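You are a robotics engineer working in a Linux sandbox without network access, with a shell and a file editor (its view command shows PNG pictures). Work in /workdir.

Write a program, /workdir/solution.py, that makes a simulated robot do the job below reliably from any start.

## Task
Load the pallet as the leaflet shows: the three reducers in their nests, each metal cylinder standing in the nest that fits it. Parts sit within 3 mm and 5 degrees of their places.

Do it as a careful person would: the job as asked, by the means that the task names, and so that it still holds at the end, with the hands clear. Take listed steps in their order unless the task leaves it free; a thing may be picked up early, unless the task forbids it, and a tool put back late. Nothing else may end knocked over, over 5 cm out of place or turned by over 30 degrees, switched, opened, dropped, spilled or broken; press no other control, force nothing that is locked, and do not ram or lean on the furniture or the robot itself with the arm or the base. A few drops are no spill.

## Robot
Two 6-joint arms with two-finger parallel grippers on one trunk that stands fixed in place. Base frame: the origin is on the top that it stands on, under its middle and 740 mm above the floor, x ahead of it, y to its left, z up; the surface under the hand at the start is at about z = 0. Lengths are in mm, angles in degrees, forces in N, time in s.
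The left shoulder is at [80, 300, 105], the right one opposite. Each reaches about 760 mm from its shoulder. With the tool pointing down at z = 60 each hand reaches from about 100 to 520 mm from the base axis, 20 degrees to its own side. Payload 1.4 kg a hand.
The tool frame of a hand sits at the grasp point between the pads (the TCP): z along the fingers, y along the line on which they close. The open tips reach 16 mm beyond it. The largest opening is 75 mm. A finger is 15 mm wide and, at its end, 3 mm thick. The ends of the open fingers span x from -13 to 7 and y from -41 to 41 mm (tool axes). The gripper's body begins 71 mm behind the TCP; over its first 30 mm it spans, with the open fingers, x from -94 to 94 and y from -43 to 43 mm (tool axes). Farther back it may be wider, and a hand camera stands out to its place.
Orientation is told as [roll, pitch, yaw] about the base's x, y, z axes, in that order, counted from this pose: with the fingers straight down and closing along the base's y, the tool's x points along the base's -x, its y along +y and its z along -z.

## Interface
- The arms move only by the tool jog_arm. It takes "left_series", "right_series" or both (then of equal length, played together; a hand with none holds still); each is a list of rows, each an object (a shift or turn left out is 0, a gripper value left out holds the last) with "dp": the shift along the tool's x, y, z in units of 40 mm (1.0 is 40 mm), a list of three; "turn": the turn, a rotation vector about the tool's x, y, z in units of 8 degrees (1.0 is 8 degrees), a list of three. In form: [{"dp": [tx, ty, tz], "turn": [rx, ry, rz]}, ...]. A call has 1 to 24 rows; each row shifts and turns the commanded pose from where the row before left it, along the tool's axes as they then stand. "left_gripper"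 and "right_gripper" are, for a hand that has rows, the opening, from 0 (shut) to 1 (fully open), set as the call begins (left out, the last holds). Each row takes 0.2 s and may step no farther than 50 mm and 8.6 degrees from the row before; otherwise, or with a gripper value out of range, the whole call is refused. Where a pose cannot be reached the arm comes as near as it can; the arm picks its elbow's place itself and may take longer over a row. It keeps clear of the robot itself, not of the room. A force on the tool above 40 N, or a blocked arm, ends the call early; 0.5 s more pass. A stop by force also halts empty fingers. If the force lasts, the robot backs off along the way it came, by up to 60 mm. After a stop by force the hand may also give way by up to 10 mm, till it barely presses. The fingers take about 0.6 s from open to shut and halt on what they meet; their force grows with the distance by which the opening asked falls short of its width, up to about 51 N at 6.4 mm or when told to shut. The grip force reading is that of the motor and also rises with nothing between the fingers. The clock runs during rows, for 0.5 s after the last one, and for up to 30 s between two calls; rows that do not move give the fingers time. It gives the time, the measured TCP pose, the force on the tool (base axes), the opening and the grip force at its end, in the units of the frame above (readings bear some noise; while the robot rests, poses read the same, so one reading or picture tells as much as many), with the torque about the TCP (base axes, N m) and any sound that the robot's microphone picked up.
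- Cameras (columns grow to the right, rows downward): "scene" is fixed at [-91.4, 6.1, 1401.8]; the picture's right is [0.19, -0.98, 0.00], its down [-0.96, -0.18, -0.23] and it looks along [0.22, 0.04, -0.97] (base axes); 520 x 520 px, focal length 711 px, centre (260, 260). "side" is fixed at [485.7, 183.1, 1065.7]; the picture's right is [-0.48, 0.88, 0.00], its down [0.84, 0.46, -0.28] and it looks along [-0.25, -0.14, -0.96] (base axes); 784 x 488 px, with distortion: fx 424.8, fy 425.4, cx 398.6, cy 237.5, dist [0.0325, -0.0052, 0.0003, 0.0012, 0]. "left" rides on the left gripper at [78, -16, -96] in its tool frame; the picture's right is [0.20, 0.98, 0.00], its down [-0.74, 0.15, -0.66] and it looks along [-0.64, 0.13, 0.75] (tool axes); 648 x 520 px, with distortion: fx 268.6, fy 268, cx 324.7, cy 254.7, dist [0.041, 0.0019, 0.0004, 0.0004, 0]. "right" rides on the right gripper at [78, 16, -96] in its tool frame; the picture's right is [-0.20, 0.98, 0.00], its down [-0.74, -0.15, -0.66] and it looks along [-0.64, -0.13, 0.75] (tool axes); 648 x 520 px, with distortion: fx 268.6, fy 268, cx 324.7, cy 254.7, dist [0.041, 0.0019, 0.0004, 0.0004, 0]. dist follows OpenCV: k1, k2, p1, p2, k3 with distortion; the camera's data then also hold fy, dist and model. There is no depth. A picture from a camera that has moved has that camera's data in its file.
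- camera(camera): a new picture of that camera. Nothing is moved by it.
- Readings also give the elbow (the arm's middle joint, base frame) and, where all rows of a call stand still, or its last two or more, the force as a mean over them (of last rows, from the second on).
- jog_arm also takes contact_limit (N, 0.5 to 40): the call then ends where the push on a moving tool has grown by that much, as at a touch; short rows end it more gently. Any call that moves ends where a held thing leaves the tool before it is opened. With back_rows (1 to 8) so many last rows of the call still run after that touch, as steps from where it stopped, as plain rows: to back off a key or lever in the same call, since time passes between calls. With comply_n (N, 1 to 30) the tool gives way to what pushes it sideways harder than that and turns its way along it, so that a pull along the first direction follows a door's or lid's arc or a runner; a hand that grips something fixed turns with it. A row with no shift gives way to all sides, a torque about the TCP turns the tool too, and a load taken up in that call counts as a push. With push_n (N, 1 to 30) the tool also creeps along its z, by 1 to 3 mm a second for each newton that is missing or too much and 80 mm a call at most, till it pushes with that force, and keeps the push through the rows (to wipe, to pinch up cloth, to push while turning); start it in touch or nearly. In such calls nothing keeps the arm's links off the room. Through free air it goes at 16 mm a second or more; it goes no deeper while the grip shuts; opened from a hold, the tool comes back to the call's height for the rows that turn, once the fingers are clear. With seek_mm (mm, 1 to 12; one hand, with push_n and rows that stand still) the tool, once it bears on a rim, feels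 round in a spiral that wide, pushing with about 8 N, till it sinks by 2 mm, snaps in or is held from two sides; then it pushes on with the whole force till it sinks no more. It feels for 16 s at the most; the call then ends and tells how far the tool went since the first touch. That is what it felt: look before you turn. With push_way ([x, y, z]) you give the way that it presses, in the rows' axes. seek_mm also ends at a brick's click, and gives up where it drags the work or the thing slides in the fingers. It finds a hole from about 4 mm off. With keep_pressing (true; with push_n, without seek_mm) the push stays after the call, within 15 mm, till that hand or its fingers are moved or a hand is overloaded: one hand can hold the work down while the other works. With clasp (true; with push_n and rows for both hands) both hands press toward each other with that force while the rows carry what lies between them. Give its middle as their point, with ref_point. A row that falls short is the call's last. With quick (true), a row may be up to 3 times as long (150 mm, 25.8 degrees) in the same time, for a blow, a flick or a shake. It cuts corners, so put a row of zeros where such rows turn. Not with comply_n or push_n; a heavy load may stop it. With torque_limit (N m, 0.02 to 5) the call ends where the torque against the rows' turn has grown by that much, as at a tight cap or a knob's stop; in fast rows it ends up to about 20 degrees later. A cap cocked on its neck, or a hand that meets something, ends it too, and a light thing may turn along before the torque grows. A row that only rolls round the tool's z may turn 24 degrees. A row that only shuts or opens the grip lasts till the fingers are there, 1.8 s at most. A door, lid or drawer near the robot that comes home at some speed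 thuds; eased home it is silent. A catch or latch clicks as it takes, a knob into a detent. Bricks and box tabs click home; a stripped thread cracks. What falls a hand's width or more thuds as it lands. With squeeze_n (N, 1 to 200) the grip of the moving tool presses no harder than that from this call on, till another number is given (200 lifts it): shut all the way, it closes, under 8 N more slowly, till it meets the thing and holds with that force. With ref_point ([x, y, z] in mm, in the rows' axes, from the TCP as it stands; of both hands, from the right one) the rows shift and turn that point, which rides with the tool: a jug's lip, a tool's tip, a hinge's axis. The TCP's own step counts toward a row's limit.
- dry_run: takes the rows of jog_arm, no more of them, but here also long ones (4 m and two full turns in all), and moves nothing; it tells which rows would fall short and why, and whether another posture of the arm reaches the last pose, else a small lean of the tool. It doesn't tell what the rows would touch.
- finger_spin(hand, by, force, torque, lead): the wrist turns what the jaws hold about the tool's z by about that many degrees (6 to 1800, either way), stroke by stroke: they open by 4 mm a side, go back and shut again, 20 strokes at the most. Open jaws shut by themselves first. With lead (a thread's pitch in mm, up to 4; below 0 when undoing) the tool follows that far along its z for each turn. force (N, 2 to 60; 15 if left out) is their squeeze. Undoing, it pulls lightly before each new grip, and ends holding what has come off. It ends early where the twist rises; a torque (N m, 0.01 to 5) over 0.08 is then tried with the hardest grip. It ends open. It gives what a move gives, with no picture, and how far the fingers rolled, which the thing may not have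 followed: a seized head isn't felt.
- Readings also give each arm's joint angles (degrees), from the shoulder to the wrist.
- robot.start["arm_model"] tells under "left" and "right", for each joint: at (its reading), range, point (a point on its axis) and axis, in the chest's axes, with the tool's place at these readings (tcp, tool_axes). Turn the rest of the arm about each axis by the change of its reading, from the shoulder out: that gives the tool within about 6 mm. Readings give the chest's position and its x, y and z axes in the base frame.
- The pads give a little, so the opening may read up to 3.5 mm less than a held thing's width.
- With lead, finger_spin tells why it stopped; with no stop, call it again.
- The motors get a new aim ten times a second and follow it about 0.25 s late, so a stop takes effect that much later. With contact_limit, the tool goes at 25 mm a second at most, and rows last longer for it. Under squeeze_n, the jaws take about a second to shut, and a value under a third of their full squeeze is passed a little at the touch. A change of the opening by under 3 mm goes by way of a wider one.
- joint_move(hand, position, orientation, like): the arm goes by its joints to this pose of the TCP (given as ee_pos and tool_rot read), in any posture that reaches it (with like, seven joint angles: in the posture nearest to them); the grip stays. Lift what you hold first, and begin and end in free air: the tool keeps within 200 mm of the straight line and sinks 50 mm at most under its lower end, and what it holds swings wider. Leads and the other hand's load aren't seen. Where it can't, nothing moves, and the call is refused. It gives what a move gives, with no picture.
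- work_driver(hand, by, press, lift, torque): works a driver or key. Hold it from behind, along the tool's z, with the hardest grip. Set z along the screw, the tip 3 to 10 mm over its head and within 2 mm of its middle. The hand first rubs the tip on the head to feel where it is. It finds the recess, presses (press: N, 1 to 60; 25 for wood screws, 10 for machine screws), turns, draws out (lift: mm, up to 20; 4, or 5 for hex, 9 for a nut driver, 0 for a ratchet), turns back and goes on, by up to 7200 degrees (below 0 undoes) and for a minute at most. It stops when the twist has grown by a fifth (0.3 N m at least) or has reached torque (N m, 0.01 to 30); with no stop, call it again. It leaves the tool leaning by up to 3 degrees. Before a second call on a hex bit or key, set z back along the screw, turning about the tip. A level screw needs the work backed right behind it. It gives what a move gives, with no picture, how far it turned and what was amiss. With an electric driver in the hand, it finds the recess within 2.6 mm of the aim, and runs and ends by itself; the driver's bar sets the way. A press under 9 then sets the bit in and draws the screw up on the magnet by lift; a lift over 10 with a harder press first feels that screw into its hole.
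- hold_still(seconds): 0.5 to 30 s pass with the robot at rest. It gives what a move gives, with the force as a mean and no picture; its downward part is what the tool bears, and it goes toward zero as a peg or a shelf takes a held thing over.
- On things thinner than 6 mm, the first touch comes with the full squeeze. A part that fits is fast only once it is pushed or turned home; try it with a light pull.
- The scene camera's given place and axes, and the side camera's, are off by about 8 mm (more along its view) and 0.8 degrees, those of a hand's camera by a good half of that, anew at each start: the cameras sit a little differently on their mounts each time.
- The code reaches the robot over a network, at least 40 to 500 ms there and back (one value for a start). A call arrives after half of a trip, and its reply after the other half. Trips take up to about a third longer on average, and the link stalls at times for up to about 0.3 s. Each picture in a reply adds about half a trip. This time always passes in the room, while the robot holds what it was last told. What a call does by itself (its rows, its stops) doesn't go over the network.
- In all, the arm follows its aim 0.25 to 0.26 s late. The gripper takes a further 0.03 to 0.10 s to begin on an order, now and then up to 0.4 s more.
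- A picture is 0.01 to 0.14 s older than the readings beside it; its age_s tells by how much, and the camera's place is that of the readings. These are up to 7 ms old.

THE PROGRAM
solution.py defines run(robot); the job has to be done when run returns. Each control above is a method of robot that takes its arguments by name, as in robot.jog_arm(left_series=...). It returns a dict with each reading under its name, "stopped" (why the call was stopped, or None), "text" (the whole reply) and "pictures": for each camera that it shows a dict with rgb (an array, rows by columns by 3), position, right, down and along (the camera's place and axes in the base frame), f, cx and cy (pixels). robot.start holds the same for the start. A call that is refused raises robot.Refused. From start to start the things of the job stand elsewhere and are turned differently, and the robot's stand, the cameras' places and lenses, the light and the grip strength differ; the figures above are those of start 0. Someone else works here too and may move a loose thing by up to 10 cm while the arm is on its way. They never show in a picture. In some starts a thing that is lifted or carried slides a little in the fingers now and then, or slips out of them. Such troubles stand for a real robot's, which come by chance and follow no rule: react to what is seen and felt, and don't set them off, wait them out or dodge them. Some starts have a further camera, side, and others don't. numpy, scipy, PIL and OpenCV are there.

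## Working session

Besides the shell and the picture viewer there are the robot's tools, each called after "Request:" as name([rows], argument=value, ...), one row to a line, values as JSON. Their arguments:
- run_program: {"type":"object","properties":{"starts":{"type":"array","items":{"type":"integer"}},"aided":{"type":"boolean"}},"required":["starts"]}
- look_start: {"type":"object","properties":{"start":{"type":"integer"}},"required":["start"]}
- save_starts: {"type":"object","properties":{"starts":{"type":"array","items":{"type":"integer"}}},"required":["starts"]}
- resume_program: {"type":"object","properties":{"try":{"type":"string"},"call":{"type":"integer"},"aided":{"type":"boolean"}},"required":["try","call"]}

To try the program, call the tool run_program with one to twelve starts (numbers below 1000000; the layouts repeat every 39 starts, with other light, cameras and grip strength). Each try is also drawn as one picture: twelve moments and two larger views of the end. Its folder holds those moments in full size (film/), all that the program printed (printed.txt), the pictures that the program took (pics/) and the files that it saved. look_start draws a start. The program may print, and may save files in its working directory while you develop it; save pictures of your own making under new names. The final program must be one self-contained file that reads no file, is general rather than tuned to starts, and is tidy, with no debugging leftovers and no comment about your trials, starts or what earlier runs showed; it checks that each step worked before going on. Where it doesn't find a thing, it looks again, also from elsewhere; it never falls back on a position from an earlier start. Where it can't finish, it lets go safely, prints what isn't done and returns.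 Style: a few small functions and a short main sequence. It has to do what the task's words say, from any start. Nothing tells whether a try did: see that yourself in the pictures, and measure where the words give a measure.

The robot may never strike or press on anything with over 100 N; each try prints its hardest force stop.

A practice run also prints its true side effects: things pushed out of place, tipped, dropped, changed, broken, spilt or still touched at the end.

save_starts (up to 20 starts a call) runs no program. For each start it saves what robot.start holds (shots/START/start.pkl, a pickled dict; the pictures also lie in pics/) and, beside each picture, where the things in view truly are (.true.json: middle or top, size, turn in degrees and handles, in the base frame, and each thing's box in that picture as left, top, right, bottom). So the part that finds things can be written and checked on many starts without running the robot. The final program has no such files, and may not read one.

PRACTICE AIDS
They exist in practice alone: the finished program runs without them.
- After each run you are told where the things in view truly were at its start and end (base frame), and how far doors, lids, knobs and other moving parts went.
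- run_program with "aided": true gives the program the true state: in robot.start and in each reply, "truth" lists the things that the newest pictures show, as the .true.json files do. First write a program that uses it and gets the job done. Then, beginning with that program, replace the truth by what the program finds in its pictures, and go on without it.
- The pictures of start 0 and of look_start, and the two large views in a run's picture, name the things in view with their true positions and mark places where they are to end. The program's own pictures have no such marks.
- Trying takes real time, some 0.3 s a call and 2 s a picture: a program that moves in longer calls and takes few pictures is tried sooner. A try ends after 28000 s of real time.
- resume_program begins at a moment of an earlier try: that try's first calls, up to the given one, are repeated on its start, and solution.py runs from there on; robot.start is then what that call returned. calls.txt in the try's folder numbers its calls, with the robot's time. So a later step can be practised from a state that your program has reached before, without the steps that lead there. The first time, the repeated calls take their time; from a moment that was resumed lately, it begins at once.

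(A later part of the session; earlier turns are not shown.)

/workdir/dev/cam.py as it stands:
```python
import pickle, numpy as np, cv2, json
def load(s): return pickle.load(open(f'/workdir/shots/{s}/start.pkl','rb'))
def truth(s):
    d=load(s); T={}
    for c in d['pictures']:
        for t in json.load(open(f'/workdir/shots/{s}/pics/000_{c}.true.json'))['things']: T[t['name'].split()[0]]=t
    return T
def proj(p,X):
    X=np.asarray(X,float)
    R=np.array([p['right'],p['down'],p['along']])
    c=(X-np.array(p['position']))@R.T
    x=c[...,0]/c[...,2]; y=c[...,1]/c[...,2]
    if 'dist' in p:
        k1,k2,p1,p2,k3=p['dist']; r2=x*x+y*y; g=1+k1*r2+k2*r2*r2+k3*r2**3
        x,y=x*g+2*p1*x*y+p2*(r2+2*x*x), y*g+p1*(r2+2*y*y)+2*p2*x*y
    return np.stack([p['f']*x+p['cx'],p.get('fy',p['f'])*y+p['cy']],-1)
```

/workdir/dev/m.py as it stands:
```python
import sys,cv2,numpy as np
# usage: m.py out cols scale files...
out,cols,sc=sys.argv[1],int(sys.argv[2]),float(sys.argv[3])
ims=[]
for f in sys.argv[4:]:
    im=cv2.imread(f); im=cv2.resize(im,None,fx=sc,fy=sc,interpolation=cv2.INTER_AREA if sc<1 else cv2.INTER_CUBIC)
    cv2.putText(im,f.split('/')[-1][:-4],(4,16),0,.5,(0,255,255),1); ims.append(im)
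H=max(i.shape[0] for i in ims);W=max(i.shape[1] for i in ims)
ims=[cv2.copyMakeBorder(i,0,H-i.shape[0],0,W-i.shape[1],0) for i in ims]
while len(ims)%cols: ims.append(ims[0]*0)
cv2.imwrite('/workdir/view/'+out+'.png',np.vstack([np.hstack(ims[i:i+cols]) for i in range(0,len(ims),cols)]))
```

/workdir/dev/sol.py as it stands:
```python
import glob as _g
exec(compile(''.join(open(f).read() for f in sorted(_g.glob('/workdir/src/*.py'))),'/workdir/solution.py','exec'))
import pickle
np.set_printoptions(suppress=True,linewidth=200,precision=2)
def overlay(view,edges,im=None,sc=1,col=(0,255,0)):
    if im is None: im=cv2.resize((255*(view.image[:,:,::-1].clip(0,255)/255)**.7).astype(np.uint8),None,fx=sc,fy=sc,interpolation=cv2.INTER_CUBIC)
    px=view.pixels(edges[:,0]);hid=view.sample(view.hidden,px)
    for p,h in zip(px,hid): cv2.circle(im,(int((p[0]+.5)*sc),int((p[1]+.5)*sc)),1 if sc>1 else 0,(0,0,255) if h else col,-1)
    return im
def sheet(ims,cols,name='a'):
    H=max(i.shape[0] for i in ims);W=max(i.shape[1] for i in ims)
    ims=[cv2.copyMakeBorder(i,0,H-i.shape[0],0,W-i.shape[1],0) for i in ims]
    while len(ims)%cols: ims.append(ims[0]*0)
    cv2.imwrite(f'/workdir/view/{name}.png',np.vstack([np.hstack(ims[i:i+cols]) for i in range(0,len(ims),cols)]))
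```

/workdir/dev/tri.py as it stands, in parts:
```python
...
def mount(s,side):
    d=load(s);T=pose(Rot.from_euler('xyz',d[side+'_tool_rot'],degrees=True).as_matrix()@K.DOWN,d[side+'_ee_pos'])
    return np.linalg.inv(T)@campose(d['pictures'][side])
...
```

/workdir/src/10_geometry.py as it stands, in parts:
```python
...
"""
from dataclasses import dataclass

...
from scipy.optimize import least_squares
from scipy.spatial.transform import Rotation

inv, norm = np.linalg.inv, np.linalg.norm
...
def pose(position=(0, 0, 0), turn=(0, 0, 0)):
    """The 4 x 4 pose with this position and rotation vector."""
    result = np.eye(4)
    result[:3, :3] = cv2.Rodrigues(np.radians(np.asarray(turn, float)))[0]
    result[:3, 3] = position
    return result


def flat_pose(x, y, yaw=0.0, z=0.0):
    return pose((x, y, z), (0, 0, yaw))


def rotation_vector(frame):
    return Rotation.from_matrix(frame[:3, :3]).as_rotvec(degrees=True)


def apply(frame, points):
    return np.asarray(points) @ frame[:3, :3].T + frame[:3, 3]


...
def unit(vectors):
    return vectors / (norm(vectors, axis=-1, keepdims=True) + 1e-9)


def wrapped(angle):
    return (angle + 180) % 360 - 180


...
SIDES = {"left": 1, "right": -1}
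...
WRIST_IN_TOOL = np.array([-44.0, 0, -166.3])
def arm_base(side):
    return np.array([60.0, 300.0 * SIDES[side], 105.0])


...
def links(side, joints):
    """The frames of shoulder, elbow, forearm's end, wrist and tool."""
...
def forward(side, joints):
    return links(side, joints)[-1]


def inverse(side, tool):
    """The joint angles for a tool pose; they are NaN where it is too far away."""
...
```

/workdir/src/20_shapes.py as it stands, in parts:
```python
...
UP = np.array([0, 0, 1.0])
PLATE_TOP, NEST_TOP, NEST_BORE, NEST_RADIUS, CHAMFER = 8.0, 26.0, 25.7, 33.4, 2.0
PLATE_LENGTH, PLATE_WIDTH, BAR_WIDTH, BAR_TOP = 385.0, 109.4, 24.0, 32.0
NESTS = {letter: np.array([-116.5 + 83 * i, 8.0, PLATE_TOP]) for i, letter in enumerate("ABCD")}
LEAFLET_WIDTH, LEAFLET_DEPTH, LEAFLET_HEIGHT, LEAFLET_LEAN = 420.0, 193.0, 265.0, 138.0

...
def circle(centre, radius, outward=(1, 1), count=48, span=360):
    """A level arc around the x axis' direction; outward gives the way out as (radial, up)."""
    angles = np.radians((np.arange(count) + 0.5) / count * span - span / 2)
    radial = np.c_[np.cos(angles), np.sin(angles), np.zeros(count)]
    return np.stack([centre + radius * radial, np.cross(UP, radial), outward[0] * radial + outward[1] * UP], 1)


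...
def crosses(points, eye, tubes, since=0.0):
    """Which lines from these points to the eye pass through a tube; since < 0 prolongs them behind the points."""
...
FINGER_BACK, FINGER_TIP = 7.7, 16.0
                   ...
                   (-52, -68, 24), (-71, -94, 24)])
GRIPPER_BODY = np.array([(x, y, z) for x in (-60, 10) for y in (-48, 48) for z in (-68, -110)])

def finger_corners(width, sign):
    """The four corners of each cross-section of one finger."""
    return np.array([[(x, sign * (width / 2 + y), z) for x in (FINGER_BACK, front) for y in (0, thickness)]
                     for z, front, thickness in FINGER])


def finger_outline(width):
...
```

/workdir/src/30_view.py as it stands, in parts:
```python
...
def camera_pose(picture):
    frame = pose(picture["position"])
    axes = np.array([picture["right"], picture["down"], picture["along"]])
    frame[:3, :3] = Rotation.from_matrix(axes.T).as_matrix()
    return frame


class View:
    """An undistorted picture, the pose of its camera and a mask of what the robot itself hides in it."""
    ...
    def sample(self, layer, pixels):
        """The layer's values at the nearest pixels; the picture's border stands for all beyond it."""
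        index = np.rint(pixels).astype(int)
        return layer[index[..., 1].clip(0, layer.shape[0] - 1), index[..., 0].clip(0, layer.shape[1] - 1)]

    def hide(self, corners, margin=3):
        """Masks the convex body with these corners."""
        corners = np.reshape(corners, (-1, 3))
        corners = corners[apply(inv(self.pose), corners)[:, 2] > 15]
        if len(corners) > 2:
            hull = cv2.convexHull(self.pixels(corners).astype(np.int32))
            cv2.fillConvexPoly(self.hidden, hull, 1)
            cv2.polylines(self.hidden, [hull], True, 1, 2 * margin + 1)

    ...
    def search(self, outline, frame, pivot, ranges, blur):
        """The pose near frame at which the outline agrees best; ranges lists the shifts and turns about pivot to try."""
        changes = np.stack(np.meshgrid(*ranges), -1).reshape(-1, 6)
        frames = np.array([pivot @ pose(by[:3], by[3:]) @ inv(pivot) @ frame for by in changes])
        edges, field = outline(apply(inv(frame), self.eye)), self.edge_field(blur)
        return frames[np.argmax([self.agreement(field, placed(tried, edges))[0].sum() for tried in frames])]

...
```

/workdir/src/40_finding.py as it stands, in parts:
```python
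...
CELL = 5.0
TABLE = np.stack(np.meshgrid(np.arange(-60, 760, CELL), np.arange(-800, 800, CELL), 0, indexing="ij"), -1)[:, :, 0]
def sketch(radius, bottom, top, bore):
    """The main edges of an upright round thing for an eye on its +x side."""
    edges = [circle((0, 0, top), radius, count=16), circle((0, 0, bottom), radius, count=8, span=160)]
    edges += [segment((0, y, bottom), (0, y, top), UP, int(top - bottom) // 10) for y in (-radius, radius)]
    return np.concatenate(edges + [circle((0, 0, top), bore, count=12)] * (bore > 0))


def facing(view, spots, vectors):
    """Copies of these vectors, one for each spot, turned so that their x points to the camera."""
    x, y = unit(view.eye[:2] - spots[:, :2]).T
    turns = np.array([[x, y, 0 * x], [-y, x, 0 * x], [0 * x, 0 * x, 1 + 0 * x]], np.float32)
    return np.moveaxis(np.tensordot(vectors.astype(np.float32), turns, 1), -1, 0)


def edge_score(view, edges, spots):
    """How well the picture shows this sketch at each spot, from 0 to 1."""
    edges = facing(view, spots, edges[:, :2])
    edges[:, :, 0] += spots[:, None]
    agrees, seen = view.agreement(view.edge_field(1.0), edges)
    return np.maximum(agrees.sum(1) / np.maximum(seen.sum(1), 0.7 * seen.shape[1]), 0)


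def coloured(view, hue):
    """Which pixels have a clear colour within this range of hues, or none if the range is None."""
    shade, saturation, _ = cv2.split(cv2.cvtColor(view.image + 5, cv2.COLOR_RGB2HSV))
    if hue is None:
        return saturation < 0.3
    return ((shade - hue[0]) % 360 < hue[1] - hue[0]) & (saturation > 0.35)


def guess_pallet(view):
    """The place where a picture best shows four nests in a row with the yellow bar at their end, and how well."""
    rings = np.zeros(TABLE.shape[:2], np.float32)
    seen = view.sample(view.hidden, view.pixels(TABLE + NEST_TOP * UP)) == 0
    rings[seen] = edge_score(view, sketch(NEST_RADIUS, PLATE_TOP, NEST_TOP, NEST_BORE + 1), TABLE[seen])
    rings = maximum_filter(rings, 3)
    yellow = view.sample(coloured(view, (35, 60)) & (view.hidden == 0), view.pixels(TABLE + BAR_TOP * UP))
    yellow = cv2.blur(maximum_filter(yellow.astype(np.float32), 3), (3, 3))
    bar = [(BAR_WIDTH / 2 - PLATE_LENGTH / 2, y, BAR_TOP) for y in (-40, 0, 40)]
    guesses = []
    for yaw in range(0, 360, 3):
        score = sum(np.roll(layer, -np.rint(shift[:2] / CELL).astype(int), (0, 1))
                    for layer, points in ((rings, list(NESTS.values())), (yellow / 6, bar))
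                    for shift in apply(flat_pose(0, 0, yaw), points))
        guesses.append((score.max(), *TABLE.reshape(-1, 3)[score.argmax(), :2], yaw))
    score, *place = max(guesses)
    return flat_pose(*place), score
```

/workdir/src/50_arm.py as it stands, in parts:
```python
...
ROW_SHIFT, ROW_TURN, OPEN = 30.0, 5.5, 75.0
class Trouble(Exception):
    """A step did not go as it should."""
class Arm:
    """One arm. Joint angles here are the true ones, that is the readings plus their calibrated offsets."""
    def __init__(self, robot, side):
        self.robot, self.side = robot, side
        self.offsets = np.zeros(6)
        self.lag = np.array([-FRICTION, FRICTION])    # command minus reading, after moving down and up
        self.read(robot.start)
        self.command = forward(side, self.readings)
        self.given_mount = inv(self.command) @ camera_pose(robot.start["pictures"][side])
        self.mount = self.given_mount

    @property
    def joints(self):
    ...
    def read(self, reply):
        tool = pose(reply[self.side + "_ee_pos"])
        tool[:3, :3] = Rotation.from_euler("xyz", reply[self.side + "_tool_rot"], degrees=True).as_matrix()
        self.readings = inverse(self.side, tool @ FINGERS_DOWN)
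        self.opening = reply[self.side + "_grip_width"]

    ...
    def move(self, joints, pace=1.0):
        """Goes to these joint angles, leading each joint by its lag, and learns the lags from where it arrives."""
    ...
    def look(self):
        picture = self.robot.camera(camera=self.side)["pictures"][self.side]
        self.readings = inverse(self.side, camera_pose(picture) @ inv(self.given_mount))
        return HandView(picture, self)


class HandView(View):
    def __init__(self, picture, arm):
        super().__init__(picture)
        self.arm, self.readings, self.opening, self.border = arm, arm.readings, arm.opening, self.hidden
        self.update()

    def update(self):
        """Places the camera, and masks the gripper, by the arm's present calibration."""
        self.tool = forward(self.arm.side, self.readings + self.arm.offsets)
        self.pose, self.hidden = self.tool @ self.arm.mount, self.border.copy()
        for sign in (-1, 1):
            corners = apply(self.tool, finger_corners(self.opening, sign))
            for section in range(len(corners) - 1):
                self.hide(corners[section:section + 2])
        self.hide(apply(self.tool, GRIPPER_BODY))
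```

View /workdir/view/a.png

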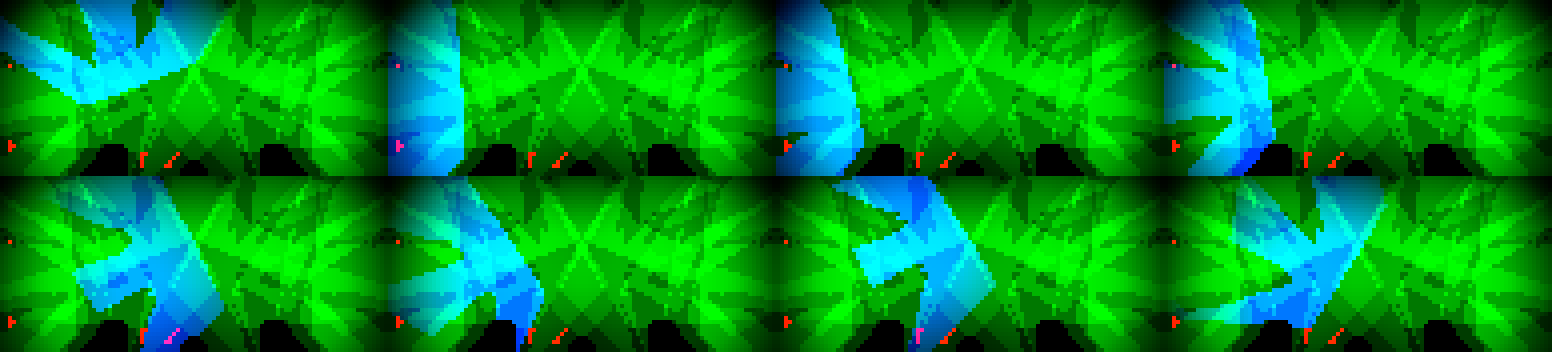

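```bash
cd /workdir && python3 - <<'EOF'
p='/workdir/src/40_finding.py';s=open(p).read()
i=s.index('def guess_pallet')
s=s[:i]+'''def best_match(pattern, yaws):
    """The best score and flat pose of a pattern of (layer over the table, points at which to read it)."""
    matches = []
    for yaw in yaws:
        score = sum(np.roll(layer, -np.rint(shift[:2] / CELL).astype(int), (0, 1))
                    for layer, points in pattern for shift in apply(flat_pose(0, 0, yaw), points))
        matches.append((score.max(), *TABLE.reshape(-1, 3)[score.argmax(), :2], yaw))
    score, *place = max(matches)
    return score, flat_pose(*place)


def guess_pallet(view):
    """Where a picture best shows four nests in a row with the yellow bar at their end; a full match scores 5.5."""
    rings = np.zeros(TABLE.shape[:2], np.float32)
    seen = view.shows(TABLE + NEST_TOP * UP)
    rings[seen] = edge_score(view, sketch(NEST_RADIUS, PLATE_TOP, NEST_TOP, NEST_BORE + 1), TABLE[seen])
    yellow = view.sample(coloured(view, YELLOW), view.pixels(TABLE + BAR_TOP * UP)) & seen
    yellow = cv2.blur(maximum_filter(yellow.astype(np.float32), 3), (3, 3))
    return best_match([(maximum_filter(rings, 3), list(NESTS.values())), (yellow / 2, BAR)], range(0, 360, 3))


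def find_leaflet(views):
    """The middle of the leaflet's foot: from all sides its leaning face is bright, and the room around it is dark."""
    pattern, half = [], LEAFLET_WIDTH / 2
    for z, inside, outside in ((0, [], np.linspace(-half, half, 12)), (8, np.linspace(8 - half, half - 8, 12), []),
                               *((z, [8 - half, 0, half - 8], [-8 - half, 8 + half]) for z in (30, 70, 110, 160))):
        pixels = [view.pixels(TABLE + z * UP) for view in views]
        seen = np.array([view.sample(view.hidden, at) == 0 for view, at in zip(views, pixels)])
        shade = np.array([view.sample(np.log(view.image.min(2) + 25), at) for view, at in zip(views, pixels)])
        layer = ((shade - np.log(100)) * seen).sum(0) / (seen.sum(0) + 1)
        x = z * LEAFLET_LEAN / LEAFLET_HEIGHT if z else -8
        pattern += [(sign * layer, [(x, y, z) for y in ys]) for sign, ys in ((1, inside), (-1, outside)) if len(ys)]
    return best_match(pattern, range(-45, 46))[1]


'''
open(p,'w').write(s)
p='/workdir/src/30_view.py';s=open(p).read()
s=s.replace('''    def hide(self''','''    def shows(self, points):
        return self.sample(self.hidden, self.pixels(points)) == 0

    def hide(self''')
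open(p,'w').write(s)
p='/workdir/src/20_shapes.py';s=open(p).read()
s=s.replace('''LEAFLET_WIDTH, LEAF''','''BAR, YELLOW = np.array([(BAR_WIDTH / 2 - PLATE_LENGTH / 2, y, BAR_TOP) for y in (-45, 0, 45)]), (35, 62)
LEAFLET_WIDTH, LEAF''',1)
open(p,'w').write(s)
p='/workdir/src/50_arm.py';s=open(p).read()
s=s.replace('''        self.mount = self.given_mount
''','''        self.mount = self.given_mount
        self.first_view = HandView(robot.start["pictures"][side], self)
''')
s=s.replace('''        return HandView(picture, self)

''','''        return HandView(picture, self)

    def sight(self, joints, points):
        """How well the camera would see these points from there, from 0 to 1."""
        view = copy(self.first_view)
        view.pose = forward(self.side, joints) @ self.mount
        return view.sight(points)

    def spheres(self, joints, opening):
        """Centres and radii of spheres that fill forearm and hand."""
        _, elbow, forearm, wrist, tool = links(self.side, joints)
        fingers = np.concatenate([finger_corners(opening, sign) for sign in (-1, 1)])
        hand = np.concatenate([np.linspace(fingers[:, :2], fingers[:, 2:], 5).reshape(-1, 3), GRIPPER_BODY,
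                               [(x, y * (opening / 2 + 1), FINGER_TIP) for x in (-4, FINGER_BACK) for y in (-1, 1)]])
        stalk = np.linspace(self.mount[:3, 3], WRIST_IN_TOOL, 4)
        return np.concatenate([np.c_[np.linspace(elbow[:3, 3], forearm[:3, 3], 5), np.full(5, 50)],
                               np.c_[apply(tool, stalk), (22, 15, 30, 85)],
                               np.c_[apply(tool, hand), np.zeros(len(hand))]])

''')
s=s.replace('''        self.hide(apply(self.tool, GRIPPER_BODY))
''','''        self.hide(apply(self.tool, GRIPPER_BODY))

    def sight(self, points):
        """How well the picture shows what stands at these points, from 0 to 1."""
        whole = self.shows(points[:, None] + [(0, 0, 60), (20, 0, 0), (-20, 0, 0), (0, 20, 0), (0, -20, 0)]).all(1)
        free = ~crosses(points + 20 * UP, self.eye, FIXTURES)
        return whole * free * np.clip((700 - norm(points - self.eye, axis=1)) / 400, 0, 1)
''')
open(p,'w').write(s)
p='/workdir/src/20_shapes.py';s=open(p).read()
s=s.replace("GRIPPER_BODY = np.array([(x, y, z) for x in (-60, 10) for y in (-48, 48) for z in (-68, -110)])",
"GRIPPER_BODY = np.array([(x, y, z) for x in (-94, -60, -25, 10) for y in (-45, -15, 15, 45) for z in (-69, -105)])\n"
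"# The robot's camera post with its foot, and the arms' feet.\n"
"FIXTURES = np.array([(0, 0, 0, 52, 0, 110), (0, 0, 0, 28, 0, 900), (60, 300, 0, 48, 0, 150), (60, -300, 0, 48, 0, 150)])")
open(p,'w').write(s)
p='/workdir/src/10_geometry.py';s=open(p).read()
s=s.replace("from dataclasses","from copy import copy\nfrom dataclasses")
open(p,'w').write(s)
EOF
cat > src/60_cell.py <<'EOF'
# ---------------------------------------------------------------- the workplace, and ways through it

PARKED = np.array([0, -42, 116, 82, 90, 0.0])
FOLDED, UNFOLDED = np.array([-35, 110, 82.0]), np.array([-3, 94, 76.0])    # shoulder, elbow, wrist; the hand is high
SAFE_GAP = 20.0


def box_gaps(points, frame, low, high):
    local = apply(inv(frame), points)
    return np.maximum(low - local, local - high).max(1)


class Cell:
    """The two arms and what is known of the things around them."""

    def __init__(self, robot):
        self.robot = robot
        self.arms = [Arm(robot, side) for side in SIDES]
        self.pallet = self.leaflet = None
        self.feet = {}       # where each part stands
        self.width = 450.0   # how far to either side the room is known to be free
        self.random = np.random.default_rng(0)

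    def other(self, arm):
        return self.arms[self.arms[0] is arm]

    def tubes(self, but=()):
        return np.reshape([(x, y, 0, part.radius, z, z + part.height)
                           for part, (x, y, z) in self.feet.items() if part not in but], (-1, 6))

    def gaps(self, spheres, but=()):
        """How far each sphere is from the nearest thing that stands in the room."""
        points = spheres[:, :3]
        x, y, _, radius, _, top = np.concatenate([FIXTURES, self.tubes(but)]).T[:, :, None]
        gaps = [*np.maximum(np.hypot(points[:, 0] - x, points[:, 1] - y) - radius, points[:, 2] - top),
                self.width - abs(points[:, 1])]
        if self.pallet is not None and "pallet" not in but:
            corner = np.array([PLATE_LENGTH / 2, PLATE_WIDTH / 2, BAR_TOP])
            gaps.append(box_gaps(points, self.pallet, -corner, corner))
        if self.leaflet is not None:
            half = LEAFLET_WIDTH / 2
            face = apply(inv(self.leaflet), points) @ unit(np.array([-LEAFLET_HEIGHT, 0, LEAFLET_LEAN]))
            box = box_gaps(points, self.leaflet, (0, -half, -99), (LEAFLET_DEPTH, half, LEAFLET_HEIGHT))
            gaps.append(np.maximum(face, box) - 5)
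        return np.min(gaps, 0) - spheres[:, 3]

    def clearance(self, arm, joints, opening=OPEN, but=()):
        """The least gap between the arm and anything else; the table counts from 10 mm below its top."""
        spheres = arm.spheres(joints, opening)
        other = self.other(arm).spheres(self.other(arm).joints, OPEN)
        apart = cdist(spheres[:, :3], other[:, :3]) - spheres[:, 3:] - other[:, 3]
        return min(self.gaps(spheres, but).min(), apart.min(), (spheres[:, 2] - spheres[:, 3]).min() + 10)

    def travel(self, arm, goal):
        """Takes the raised hand to these joint angles; where the direct way is tight, it folds in first."""
        start = arm.joints

        def least_gap(stops):
            way = np.concatenate([np.linspace(*pair, 10)[1:] for pair in zip([start] + stops, stops)])
            return min(self.clearance(arm, joints, arm.opening) for joints in way)

        tucked = [np.r_[end[0], FOLDED, 90, roll] for end, roll in ((start, start[5]), (goal, goal[5]))]
        routes = [[goal], [tucked[0], goal], [tucked[1], goal], tucked + [goal]]
        route = max(routes, key=lambda stops: min(least_gap(stops), SAFE_GAP) - len(stops))
        if least_gap(route) < 0:
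            raise Trouble(f"the {arm.side} arm has no free way")
        for joints in route:
            arm.move(joints)

    def park(self, arm):
        if abs(arm.joints - PARKED).max() > 8:
            self.travel(arm, PARKED)

    def look_around(self, arm, points, count, choice=300):
        """Pictures from those of many high poses that together show these points best."""
        self.park(self.other(arm))
        draws = self.random.uniform((-15, 0, 60, -105), (70, 1, 120, 105), (choice, 4))
        poses = [np.r_[swing, FOLDED + (UNFOLDED - FOLDED) * out, lean, roll] for swing, out, lean, roll in draws]
        poses = [joints for joints in poses if self.clearance(arm, joints) > SAFE_GAP]
        sights = np.array([arm.sight(joints, points) for joints in poses])
        chosen, unseen = [], np.ones(len(points))
        for _ in range(count):
            best = np.argmax(sights @ unseen)
            chosen.append(poses[best])
            unseen *= 1 - 0.7 * sights[best]
            sights[best] = 0
        views = []
        while chosen:
            self.travel(arm, chosen.pop(np.argmin(norm(np.array(chosen) - arm.joints, axis=1))))
            views.append(arm.look())
        return views

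    def fixed_views(self):
        return [View(self.robot.camera(camera=name)["pictures"][name])
                for name in self.robot.start["pictures"] if name not in SIDES]


EOF
sed -i 's/^from scipy.spatial.transform/from scipy.spatial.distance import cdist\nfrom scipy.spatial.transform/' src/10_geometry.py
cat > dev/tail_survey.py <<'EOF'
import pickle
class Spy:
    def __init__(s,robot): s.r=robot;s.start=robot.start;s.log=[]
    def __getattr__(s,n):
        def f(**k):
            r=getattr(s.r,n)(**k);s.log.append((n,k,{a:b for a,b in r.items() if a!='text'}));return r
        return f
def run(robot):
    robot=Spy(robot)
    try:
        cell=Cell(robot)
        for arm in cell.arms: arm.move(PARKED)
        fixed=cell.fixed_views()
        for arm in cell.arms:
            spots=TABLE[::5,::5].reshape(-1,3)
            spots=spots[(norm(spots[:,:2]-arm_base(arm.side)[:2],axis=1)<600)&(spots[:,1]*SIDES[arm.side]>-50)]
            cell.look_around(arm,spots,8)
            fixed+=cell.fixed_views()
        score,cell.pallet=max(map(guess_pallet,fixed),key=lambda g:g[0])
        print(score,cell.pallet[:2,3])
        for arm in cell.arms[::-1]:
            for _ in range(3): cell.look_around(arm,apply(cell.pallet,np.r_[list(NESTS.values()),BAR[1:2]]),1,60)
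    finally:
        pickle.dump((robot.start,robot.log),open('log.pkl','wb'))
EOF
cat src/*.py dev/tail_survey.py > solution.py; cd dev; python3 - <<'EOF'
from sol import *
from cam import load
import time
class R: pass
r=R();r.start=load(0);c=Cell(r)
print(forward('left',PARKED)[:3,3],c.clearance(c.arms[0],PARKED),c.clearance(c.arms[0],c.arms[0].joints))
t=time.time()
for i in range(100):c.clearance(c.arms[0],PARKED)
print(time.time()-t)
EOF
```

```text
[179.86 300.   188.98] 62.06258457330276 68.51221131286695
0.04512929916381836
```

Request:
run_program(starts=[5,29], aided=true)

```text
start 5: the program ran to its end; ended at 85 s after 55 calls; force stops 0; side effects: none; picture: runs/009_start5/film.png
truly, at the start (base frame, mm): loading pallet middle [280.0, 20.0, 16.0], turned 10.0 degrees; blue reducer middle [534.0, 169.0, 16.0], turned -78.0 degrees; red reducer middle [457.0, 309.0, 16.0], turned -39.0 degrees; green reducer middle [269.0, 196.0, 16.0], turned -76.0 degrees; steel cylinder middle [347.0, -414.0, 29.0], turned -98.0 degrees; copper cylinder middle [379.0, -355.0, 38.0], turned -175.0 degrees; aluminium cylinder middle [354.0, -251.0, 35.0], turned -129.0 degrees; brass cylinder middle [301.0, -582.0, 33.0], turned 170.0 degrees; leaflet middle [641.0, -209.0, 133.0], turned -84.0 degrees
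truly, at the end (base frame, mm): loading pallet middle [280.0, 20.0, 16.0], turned 10.0 degrees; blue reducer middle [534.0, 169.0, 16.0], turned -78.0 degrees; red reducer middle [457.0, 309.0, 16.0], turned -39.0 degrees; green reducer middle [269.0, 196.0, 16.0], turned -76.0 degrees; steel cylinder middle [347.0, -414.0, 29.0], turned -98.0 degrees; copper cylinder middle [379.0, -355.0, 38.0], turned -175.0 degrees; aluminium cylinder middle [354.0, -251.0, 35.0], turned -129.0 degrees; brass cylinder middle [301.0, -582.0, 33.0], turned 170.0 degrees
5.2235928 [290.  15.]

start 29: the program ran to its end; ended at 108 s after 57 calls; force stops 0; side effects: none; picture: runs/009_start29/film.png
truly, at the start (base frame, mm): loading pallet middle [265.0, 258.0, 16.0], turned -78.0 degrees; blue reducer middle [371.0, 614.0, 16.0], turned 61.0 degrees; red reducer middle [179.0, 657.0, 16.0], turned 102.0 degrees; green reducer middle [412.0, 277.0, 16.0], turned -67.0 degrees; steel cylinder middle [335.0, 16.0, 29.0], turned -63.0 degrees; copper cylinder middle [462.0, 115.0, 38.0], turned -58.0 degrees; aluminium cylinder middle [218.0, -98.0, 35.0], turned -150.0 degrees; brass cylinder middle [368.0, -76.0, 33.0], turned -112.0 degrees; leaflet middle [658.0, 287.0, 133.0], turned -91.0 degrees
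truly, at the end (base frame, mm): loading pallet middle [265.0, 258.0, 16.0], turned -78.0 degrees; blue reducer middle [371.0, 614.0, 16.0], turned 61.0 degrees; red reducer middle [179.0, 657.0, 16.0], turned 102.0 degrees; green reducer middle [412.0, 277.0, 16.0], turned -67.0 degrees; steel cylinder middle [335.0, 16.0, 29.0], turned -63.0 degrees; copper cylinder middle [462.0, 115.0, 38.0], turned -58.0 degrees; aluminium cylinder middle [218.0, -98.0, 35.0], turned -150.0 degrees; brass cylinder middle [368.0, -76.0, 33.0], turned -112.0 degrees; belt pulley middle [345.0, -626.0, 10.0], turned -90.0 degrees
4.3932147 [255. 260.]
```

```bash
cd /workdir && ls -la runs/009_start5 runs/009_start5/pics | head -30; du -sh runs; df -h . | tail -1; python3 dev/m.py a 7 0.5 $(ls runs/009_start5/pics/*.png)
```

```text
runs/009_start5:
total 32808
drwxr-xr-x  4 agent agent     4096 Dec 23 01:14 .
drwxr-xr-x 12 agent agent     4096 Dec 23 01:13 ..
-rw-r--r--  1 agent agent      947 Jan  1  1970 calls.txt
drwxr-xr-x  2 agent agent     4096 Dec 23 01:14 film
-rw-r--r--  1 agent agent  1291856 Jan  1  1970 film.png
-rw-r--r--  1 agent agent 32236845 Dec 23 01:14 log.pkl
drwxr-xr-x  2 agent agent     4096 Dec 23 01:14 pics
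-rw-r--r--  1 agent agent       22 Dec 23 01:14 printed.txt
-rw-r--r--  1 agent agent    33677 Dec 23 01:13 solution.py

runs/009_start5/pics:
total 14424
drwxr-xr-x 2 agent agent   4096 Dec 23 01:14 .
drwxr-xr-x 4 agent agent   4096 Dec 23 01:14 ..
-rw-r--r-- 1 agent agent    272 Jan  1  1970 000_left.json
-rw-r--r-- 1 agent agent 465453 Jan  1  1970 000_left.png
-rw-r--r-- 1 agent agent    272 Jan  1  1970 000_right.json
-rw-r--r-- 1 agent agent 400748 Jan  1  1970 000_right.png
-rw-r--r-- 1 agent agent    196 Jan  1  1970 000_scene.json
-rw-r--r-- 1 agent agent 403401 Jan  1  1970 000_scene.png
-rw-r--r-- 1 agent agent    275 Jan  1  1970 000_side.json
-rw-r--r-- 1 agent agent 504806 Jan  1  1970 000_side.png
-rw-r--r-- 1 agent agent    196 Jan  1  1970 004_scene.json
-rw-r--r-- 1 agent agent 414140 Jan  1  1970 004_scene.png
-rw-r--r-- 1 agent agent    275 Jan  1  1970 005_side.json
-rw-r--r-- 1 agent agent 512064 Jan  1  1970 005_side.png
-rw-r--r-- 1 agent agent    270 Jan  1  1970 007_left.json
-rw-r--r-- 1 agent agent 476140 Jan  1  1970 007_left.png
390M	runs
/dev/vda        252G  2.1G   80G   3% /
```

View /workdir/view/a.png

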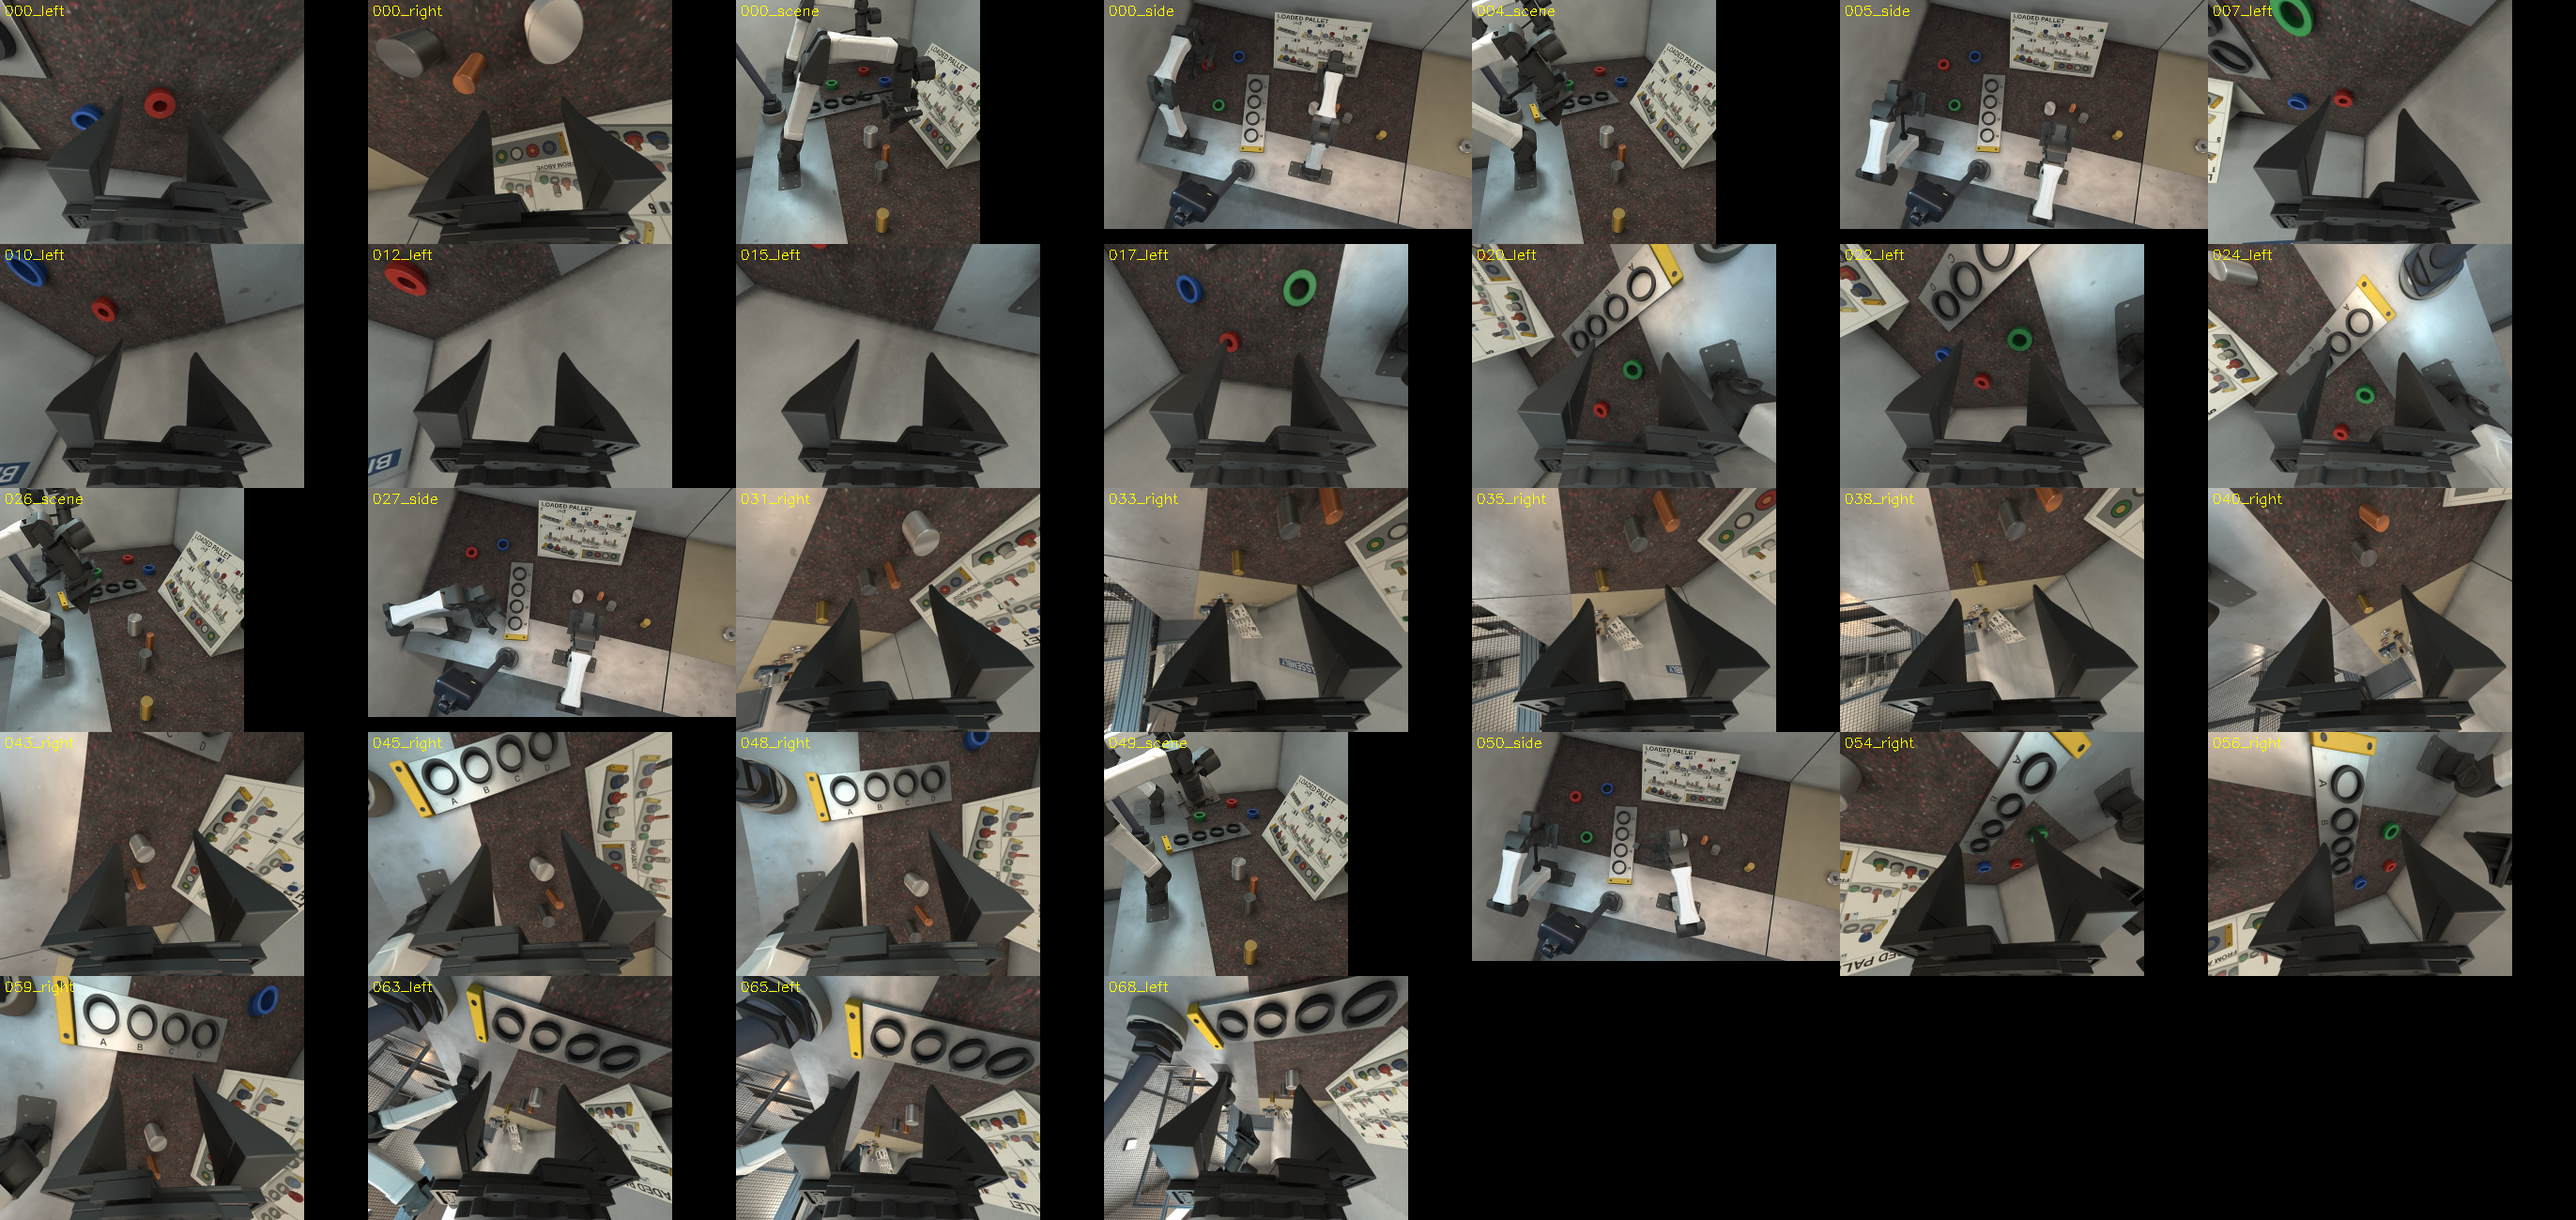

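```bash
cd /workdir && cat > src/70_survey.py <<'EOF'
# ---------------------------------------------------------------- calibration and survey

OFFSET_DOUBT = np.array([1, 1, 1, 3, 3, 1.5])
MOUNT_DOUBT = np.array([1, 1, 1.5, 0.4, 0.4, 0.4])
PLAY = np.array([0.8, 0.8, 0.8, 0.2, 0.2, 0.2])    # of a hand camera's pose around what the calibration predicts


def calibrate_mount(arm, views):
    """Finds the camera's true place on the hand from where the open fingers lie in its pictures."""
    view = copy(arm.first_view)
    view.image = np.percentile([seen.image for seen in views], 85, axis=0).astype(np.float32)
    view.pose, view.hidden = arm.given_mount, view.border
    fingers = finger_outline(arm.opening)
    shifts = [np.arange(-12, 13, 2), np.arange(-12, 13, 2), np.arange(-15, 16, 5), 0, 0, 0]
    frame = view.search(lambda eye: fingers, np.eye(4), view.pose, shifts, blur=2)
    fit = view.fit(lambda eye: fingers, frame, (5, 5, 5, 0.4, 0.4, 0.4), reaches=(5, 4, 3, 2), signed=True)
    arm.mount = inv(fit.frame) @ arm.given_mount
    return fit.share


def sight_pallet(view, pallet, turn):
    """Fits the pallet in a picture whose camera may be turned by so many degrees from its believed pose."""
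    turns = np.linspace(-turn, turn, 2 * int(turn) + 1)
    pallet = view.search(pallet_outline, pallet, view.pose, [0, 0, 0, turns, turns, turns[::3] / 2], blur=2)
    return view.fit(pallet_outline, pallet, (30, 30, 30, 4, 4, 4), view.pose, (7, 6, 4, 3, 2, 2), signed=True)


def calibrate_arms(cell, sightings):
    """Finds the joints' offsets, the cameras' mounts and the pallet's place that agree best with all sightings."""
    mounts, pallet = [arm.mount for arm in cell.arms], cell.pallet

    def misses(guess):
        cell.pallet = pallet @ flat_pose(*guess[:3])
        result = []
        for arm, mount, (offsets, change) in zip(cell.arms, mounts, guess[3:].reshape(2, 2, 6)):
            arm.offsets, arm.mount = offsets, mount @ pose(change[:3], change[3:])
            result += [offsets / OFFSET_DOUBT, change / MOUNT_DOUBT]
        for view, seen, weight in sightings:
            miss = cell.pallet @ inv(seen)
            miss = inv(forward(view.arm.side, view.readings + view.arm.offsets) @ view.arm.mount) @ miss
            result.append(weight @ np.r_[miss[:3, 3], rotation_vector(miss)])
        return np.concatenate(result)

    rough = least_squares(misses, np.zeros(27), loss="soft_l1", f_scale=2)
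    return misses(least_squares(misses, rough.x, loss="cauchy", f_scale=2).x)


def sightings_of(pallet, views, turn):
    sightings = []
    for view in views:
        view.update()
        if view.sight(apply(pallet, list(NESTS.values()))).sum() > 0.8:
            fit = sight_pallet(view, pallet, turn)
            if fit.share > 0.7 and fit.count > 180:
                spread = 4 * inv(fit.weight + 1e-6 * np.eye(6)) + np.diag(PLAY ** 2)
                sightings.append((view, inv(view.pose) @ fit.frame, np.linalg.cholesky(inv(spread)).T))
    return sightings


EOF
cat > dev/replay.py <<'EOF'
from sol import *
from cam import truth
import glob
class R: pass
def load_run(s,run=None):
    f=sorted(glob.glob(f'/workdir/runs/{run or "0*"}_start{s}/log.pkl'))[-1]
    r=R();r.start,log=pickle.load(open(f,'rb'));cell=Cell(r);fixed=[];views=[]
    A={a.side:a for a in cell.arms}
    for n,k,rep in log:
        if n=='camera':
            c=k['camera'];p=rep['pictures'][c]
            if c in A:
                a=A[c];a.readings=inverse(c,camera_pose(p)@inv(a.given_mount));views.append(HandView(p,a))
            else: fixed.append(View(p))
        elif 'left_ee_pos' in rep:
            for a in cell.arms:a.read(rep)
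    return cell,fixed,views
EOF
cat > dev/t_cal.py <<'EOF'
from replay import *
import sys,time
for s in map(int,sys.argv[1:]):
    cell,fixed,views=load_run(s);tr=truth(s);t0=time.time()
    sc,cell.pallet=max(map(guess_pallet,fixed),key=lambda g:g[0])
    sh=[calibrate_mount(a,[v for v in views if v.arm is a]) for a in cell.arms];M=[a.mount for a in cell.arms]
    S=sightings_of(cell.pallet,views,9);t1=time.time()
    res=calibrate_arms(cell,S)
    n=[sum(v.arm is a for v,_,_ in S) for a in cell.arms];t=tr['loading']
    print(s,'pal %.1f'%sc,'fing',np.round(sh,2),n,'err',cell.pallet[:2,3]-t['centre'][:2],round(wrapped(rotation_vector(cell.pallet)[2]-t['yaw']),1),'res',norm(res[24:].reshape(-1,6),axis=1).round(0),'%.0fs %.0fs'%(t1-t0,time.time()-t1))
    for a,m in zip(cell.arms,M):print('   ',a.offsets,(inv(a.given_mount)@m)[:3,3],(inv(m)@a.mount)[:3,3],rotation_vector(inv(m)@a.mount))
    for v in views:v.update()
    L=find_leaflet(views+fixed[:2]);t=tr['leaflet'];print('    leaflet',apply(L,[96.5,0,0])[:2]-t['centre'][:2],wrapped(rotation_vector(L)[2]-90-t['yaw']))
    pickle.dump((cell.pallet,L,[(a.offsets,a.mount) for a in cell.arms]),open(f'/tmp/cal{s}.pkl','wb'))
EOF
cd dev && python3 t_cal.py 5 29
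```

```text
5 pal 5.2 fing [0.92 1.  ] [6, 5] err [12.49  0.05] 1.1 res [1. 2. 2. 1. 1. 1. 1. 1. 1. 1. 1.] 7s 0s
    [-1.77  0.25  0.7  -1.53 -0.91 -0.02] [-6.38  0.72  3.38] [-0.42 -0.47 -1.74] [-0.2   0.23  0.55]
    [ 0.38  0.19 -0.23 -2.98  1.41 -0.91] [-2.39 -2.09  8.31] [ 0.21 -0.18 -0.68] [-0.06 -0.2  -0.45]
    leaflet [15.13  2.41] -1.0
29 pal 4.4 fing [0.95 0.99] [9, 2] err [-3.75  2.84] 1.1 res [1. 2. 2. 1. 1. 3. 3. 1. 1. 1. 1.] 8s 1s
    [-0.93 -0.19  1.33  0.75 -0.6   1.9 ] [ 3.92 -1.48 -1.9 ] [-0.71 -0.4  -1.36] [-0.28 -0.06  0.15]
    [ 1.8  -0.46 -0.21 -1.4   2.19 -0.94] [-1.86  5.46 -3.9 ] [ 0.33 -0.16 -0.12] [-0.01  0.13 -0.13]
    leaflet [-6.5  8. ] 1.0
```

```bash
cd /workdir && cat >> src/40_finding.py <<'EOF'
def colour_score(view, part, spots):
    """The share of a part's top and side that has its colour, were it to stand at each spot."""
    top = circle(part.height * UP, (part.radius + part.bore) / 2, count=6)
    side = circle(0.7 * part.height * UP, part.radius, count=3, span=120)
    pixels = view.pixels(facing(view, spots, np.r_[top[:, 0], side[:, 0]]) + spots[:, None])
    seen = view.sample(view.hidden, pixels) == 0
    return (view.sample(coloured(view, part.hue), pixels) & seen).sum(1) / np.maximum(seen.sum(1), 1)


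def likeness(view, part, spots):
    """How much the picture looks as if this part stood at each spot, from 0 to 1."""
    score = colour_score(view, part, spots)
    score[score < 0.4] = 0
    edges = sketch(part.radius, 18 * (part.bore > 0), part.height, part.bore)
    score[score > 0] *= edge_score(view, edges, spots[score > 0])
    return score


def evidence(views, part, free):
    """For each free spot of the table, the mean likeness in those pictures that show it."""
    total, weights = np.zeros(free.shape), np.full(free.shape, 0.4)
    for view in views:
        weight, score = np.zeros(free.shape), np.zeros(free.shape)
        weight[free] = view.sight(TABLE[free])
        score[weight > 0] = likeness(view, part, TABLE[weight > 0])
        total += weight * (score + 2 * maximum_filter(score, 3)) / 3
        weights += weight
    return total / weights


EOF
cat > dev/t_parts.py <<'EOF'
from replay import *
import sys,time
for s in map(int,sys.argv[1:]):
    cell,fixed,views=load_run(s);tr=truth(s);t0=time.time()
    cell.pallet,cell.leaflet,C=pickle.load(open(f'/tmp/cal{s}.pkl','rb'))
    for a,c in zip(cell.arms,C):a.offsets,a.mount=c
    for v in views:v.update()
    cell.width=800
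    free=(cell.gaps(np.c_[TABLE.reshape(-1,3)+5*UP,np.zeros(TABLE.size//3)])>5).reshape(TABLE.shape[:2]);out=f'{s:2d}'
    for p in PARTS:
        E=evidence(views,p,free);c=tr[p.name.split()[0]]['centre'];near=norm(TABLE[...,:2]-c[:2],axis=2)<30
        b=np.unravel_index((E*near).argmax(),E.shape);o=np.unravel_index((E*~near).argmax(),E.shape)
        who=[n for n,t in tr.items() if norm(TABLE[o][:2]-t['centre'][:2])<35]
        out+=f' | {p.name[:3]} {E[b]:.2f} {E[o]:.2f}{who[0][:2] if who else "  "}{"!" if E[o]>.8*E[b] else " "} e{norm(TABLE[b][:2]-c[:2]):2.0f}'
    print(out,f'{time.time()-t0:.0f}s')
EOF
cd dev && python3 t_parts.py 5 29
```

```text
 5 | blu 0.58 0.11bl  e 6 | red 0.58 0.10re  e 6 | gre 0.64 0.03gr  e 6 | ste 0.43 0.38al! e13 | cop 0.50 0.09co  e16 | alu 0.66 0.23    e16 | bra 0.54 0.19br  e14 10s
29 | blu 0.67 0.30bl  e16 | red 0.49 0.25re  e 9 | gre 0.70 0.11gr  e 8 | ste 0.42 0.31al  e 1 | cop 0.50 0.12co  e 9 | alu 0.57 0.22    e 3 | bra 0.63 0.10    e 3 9s
```

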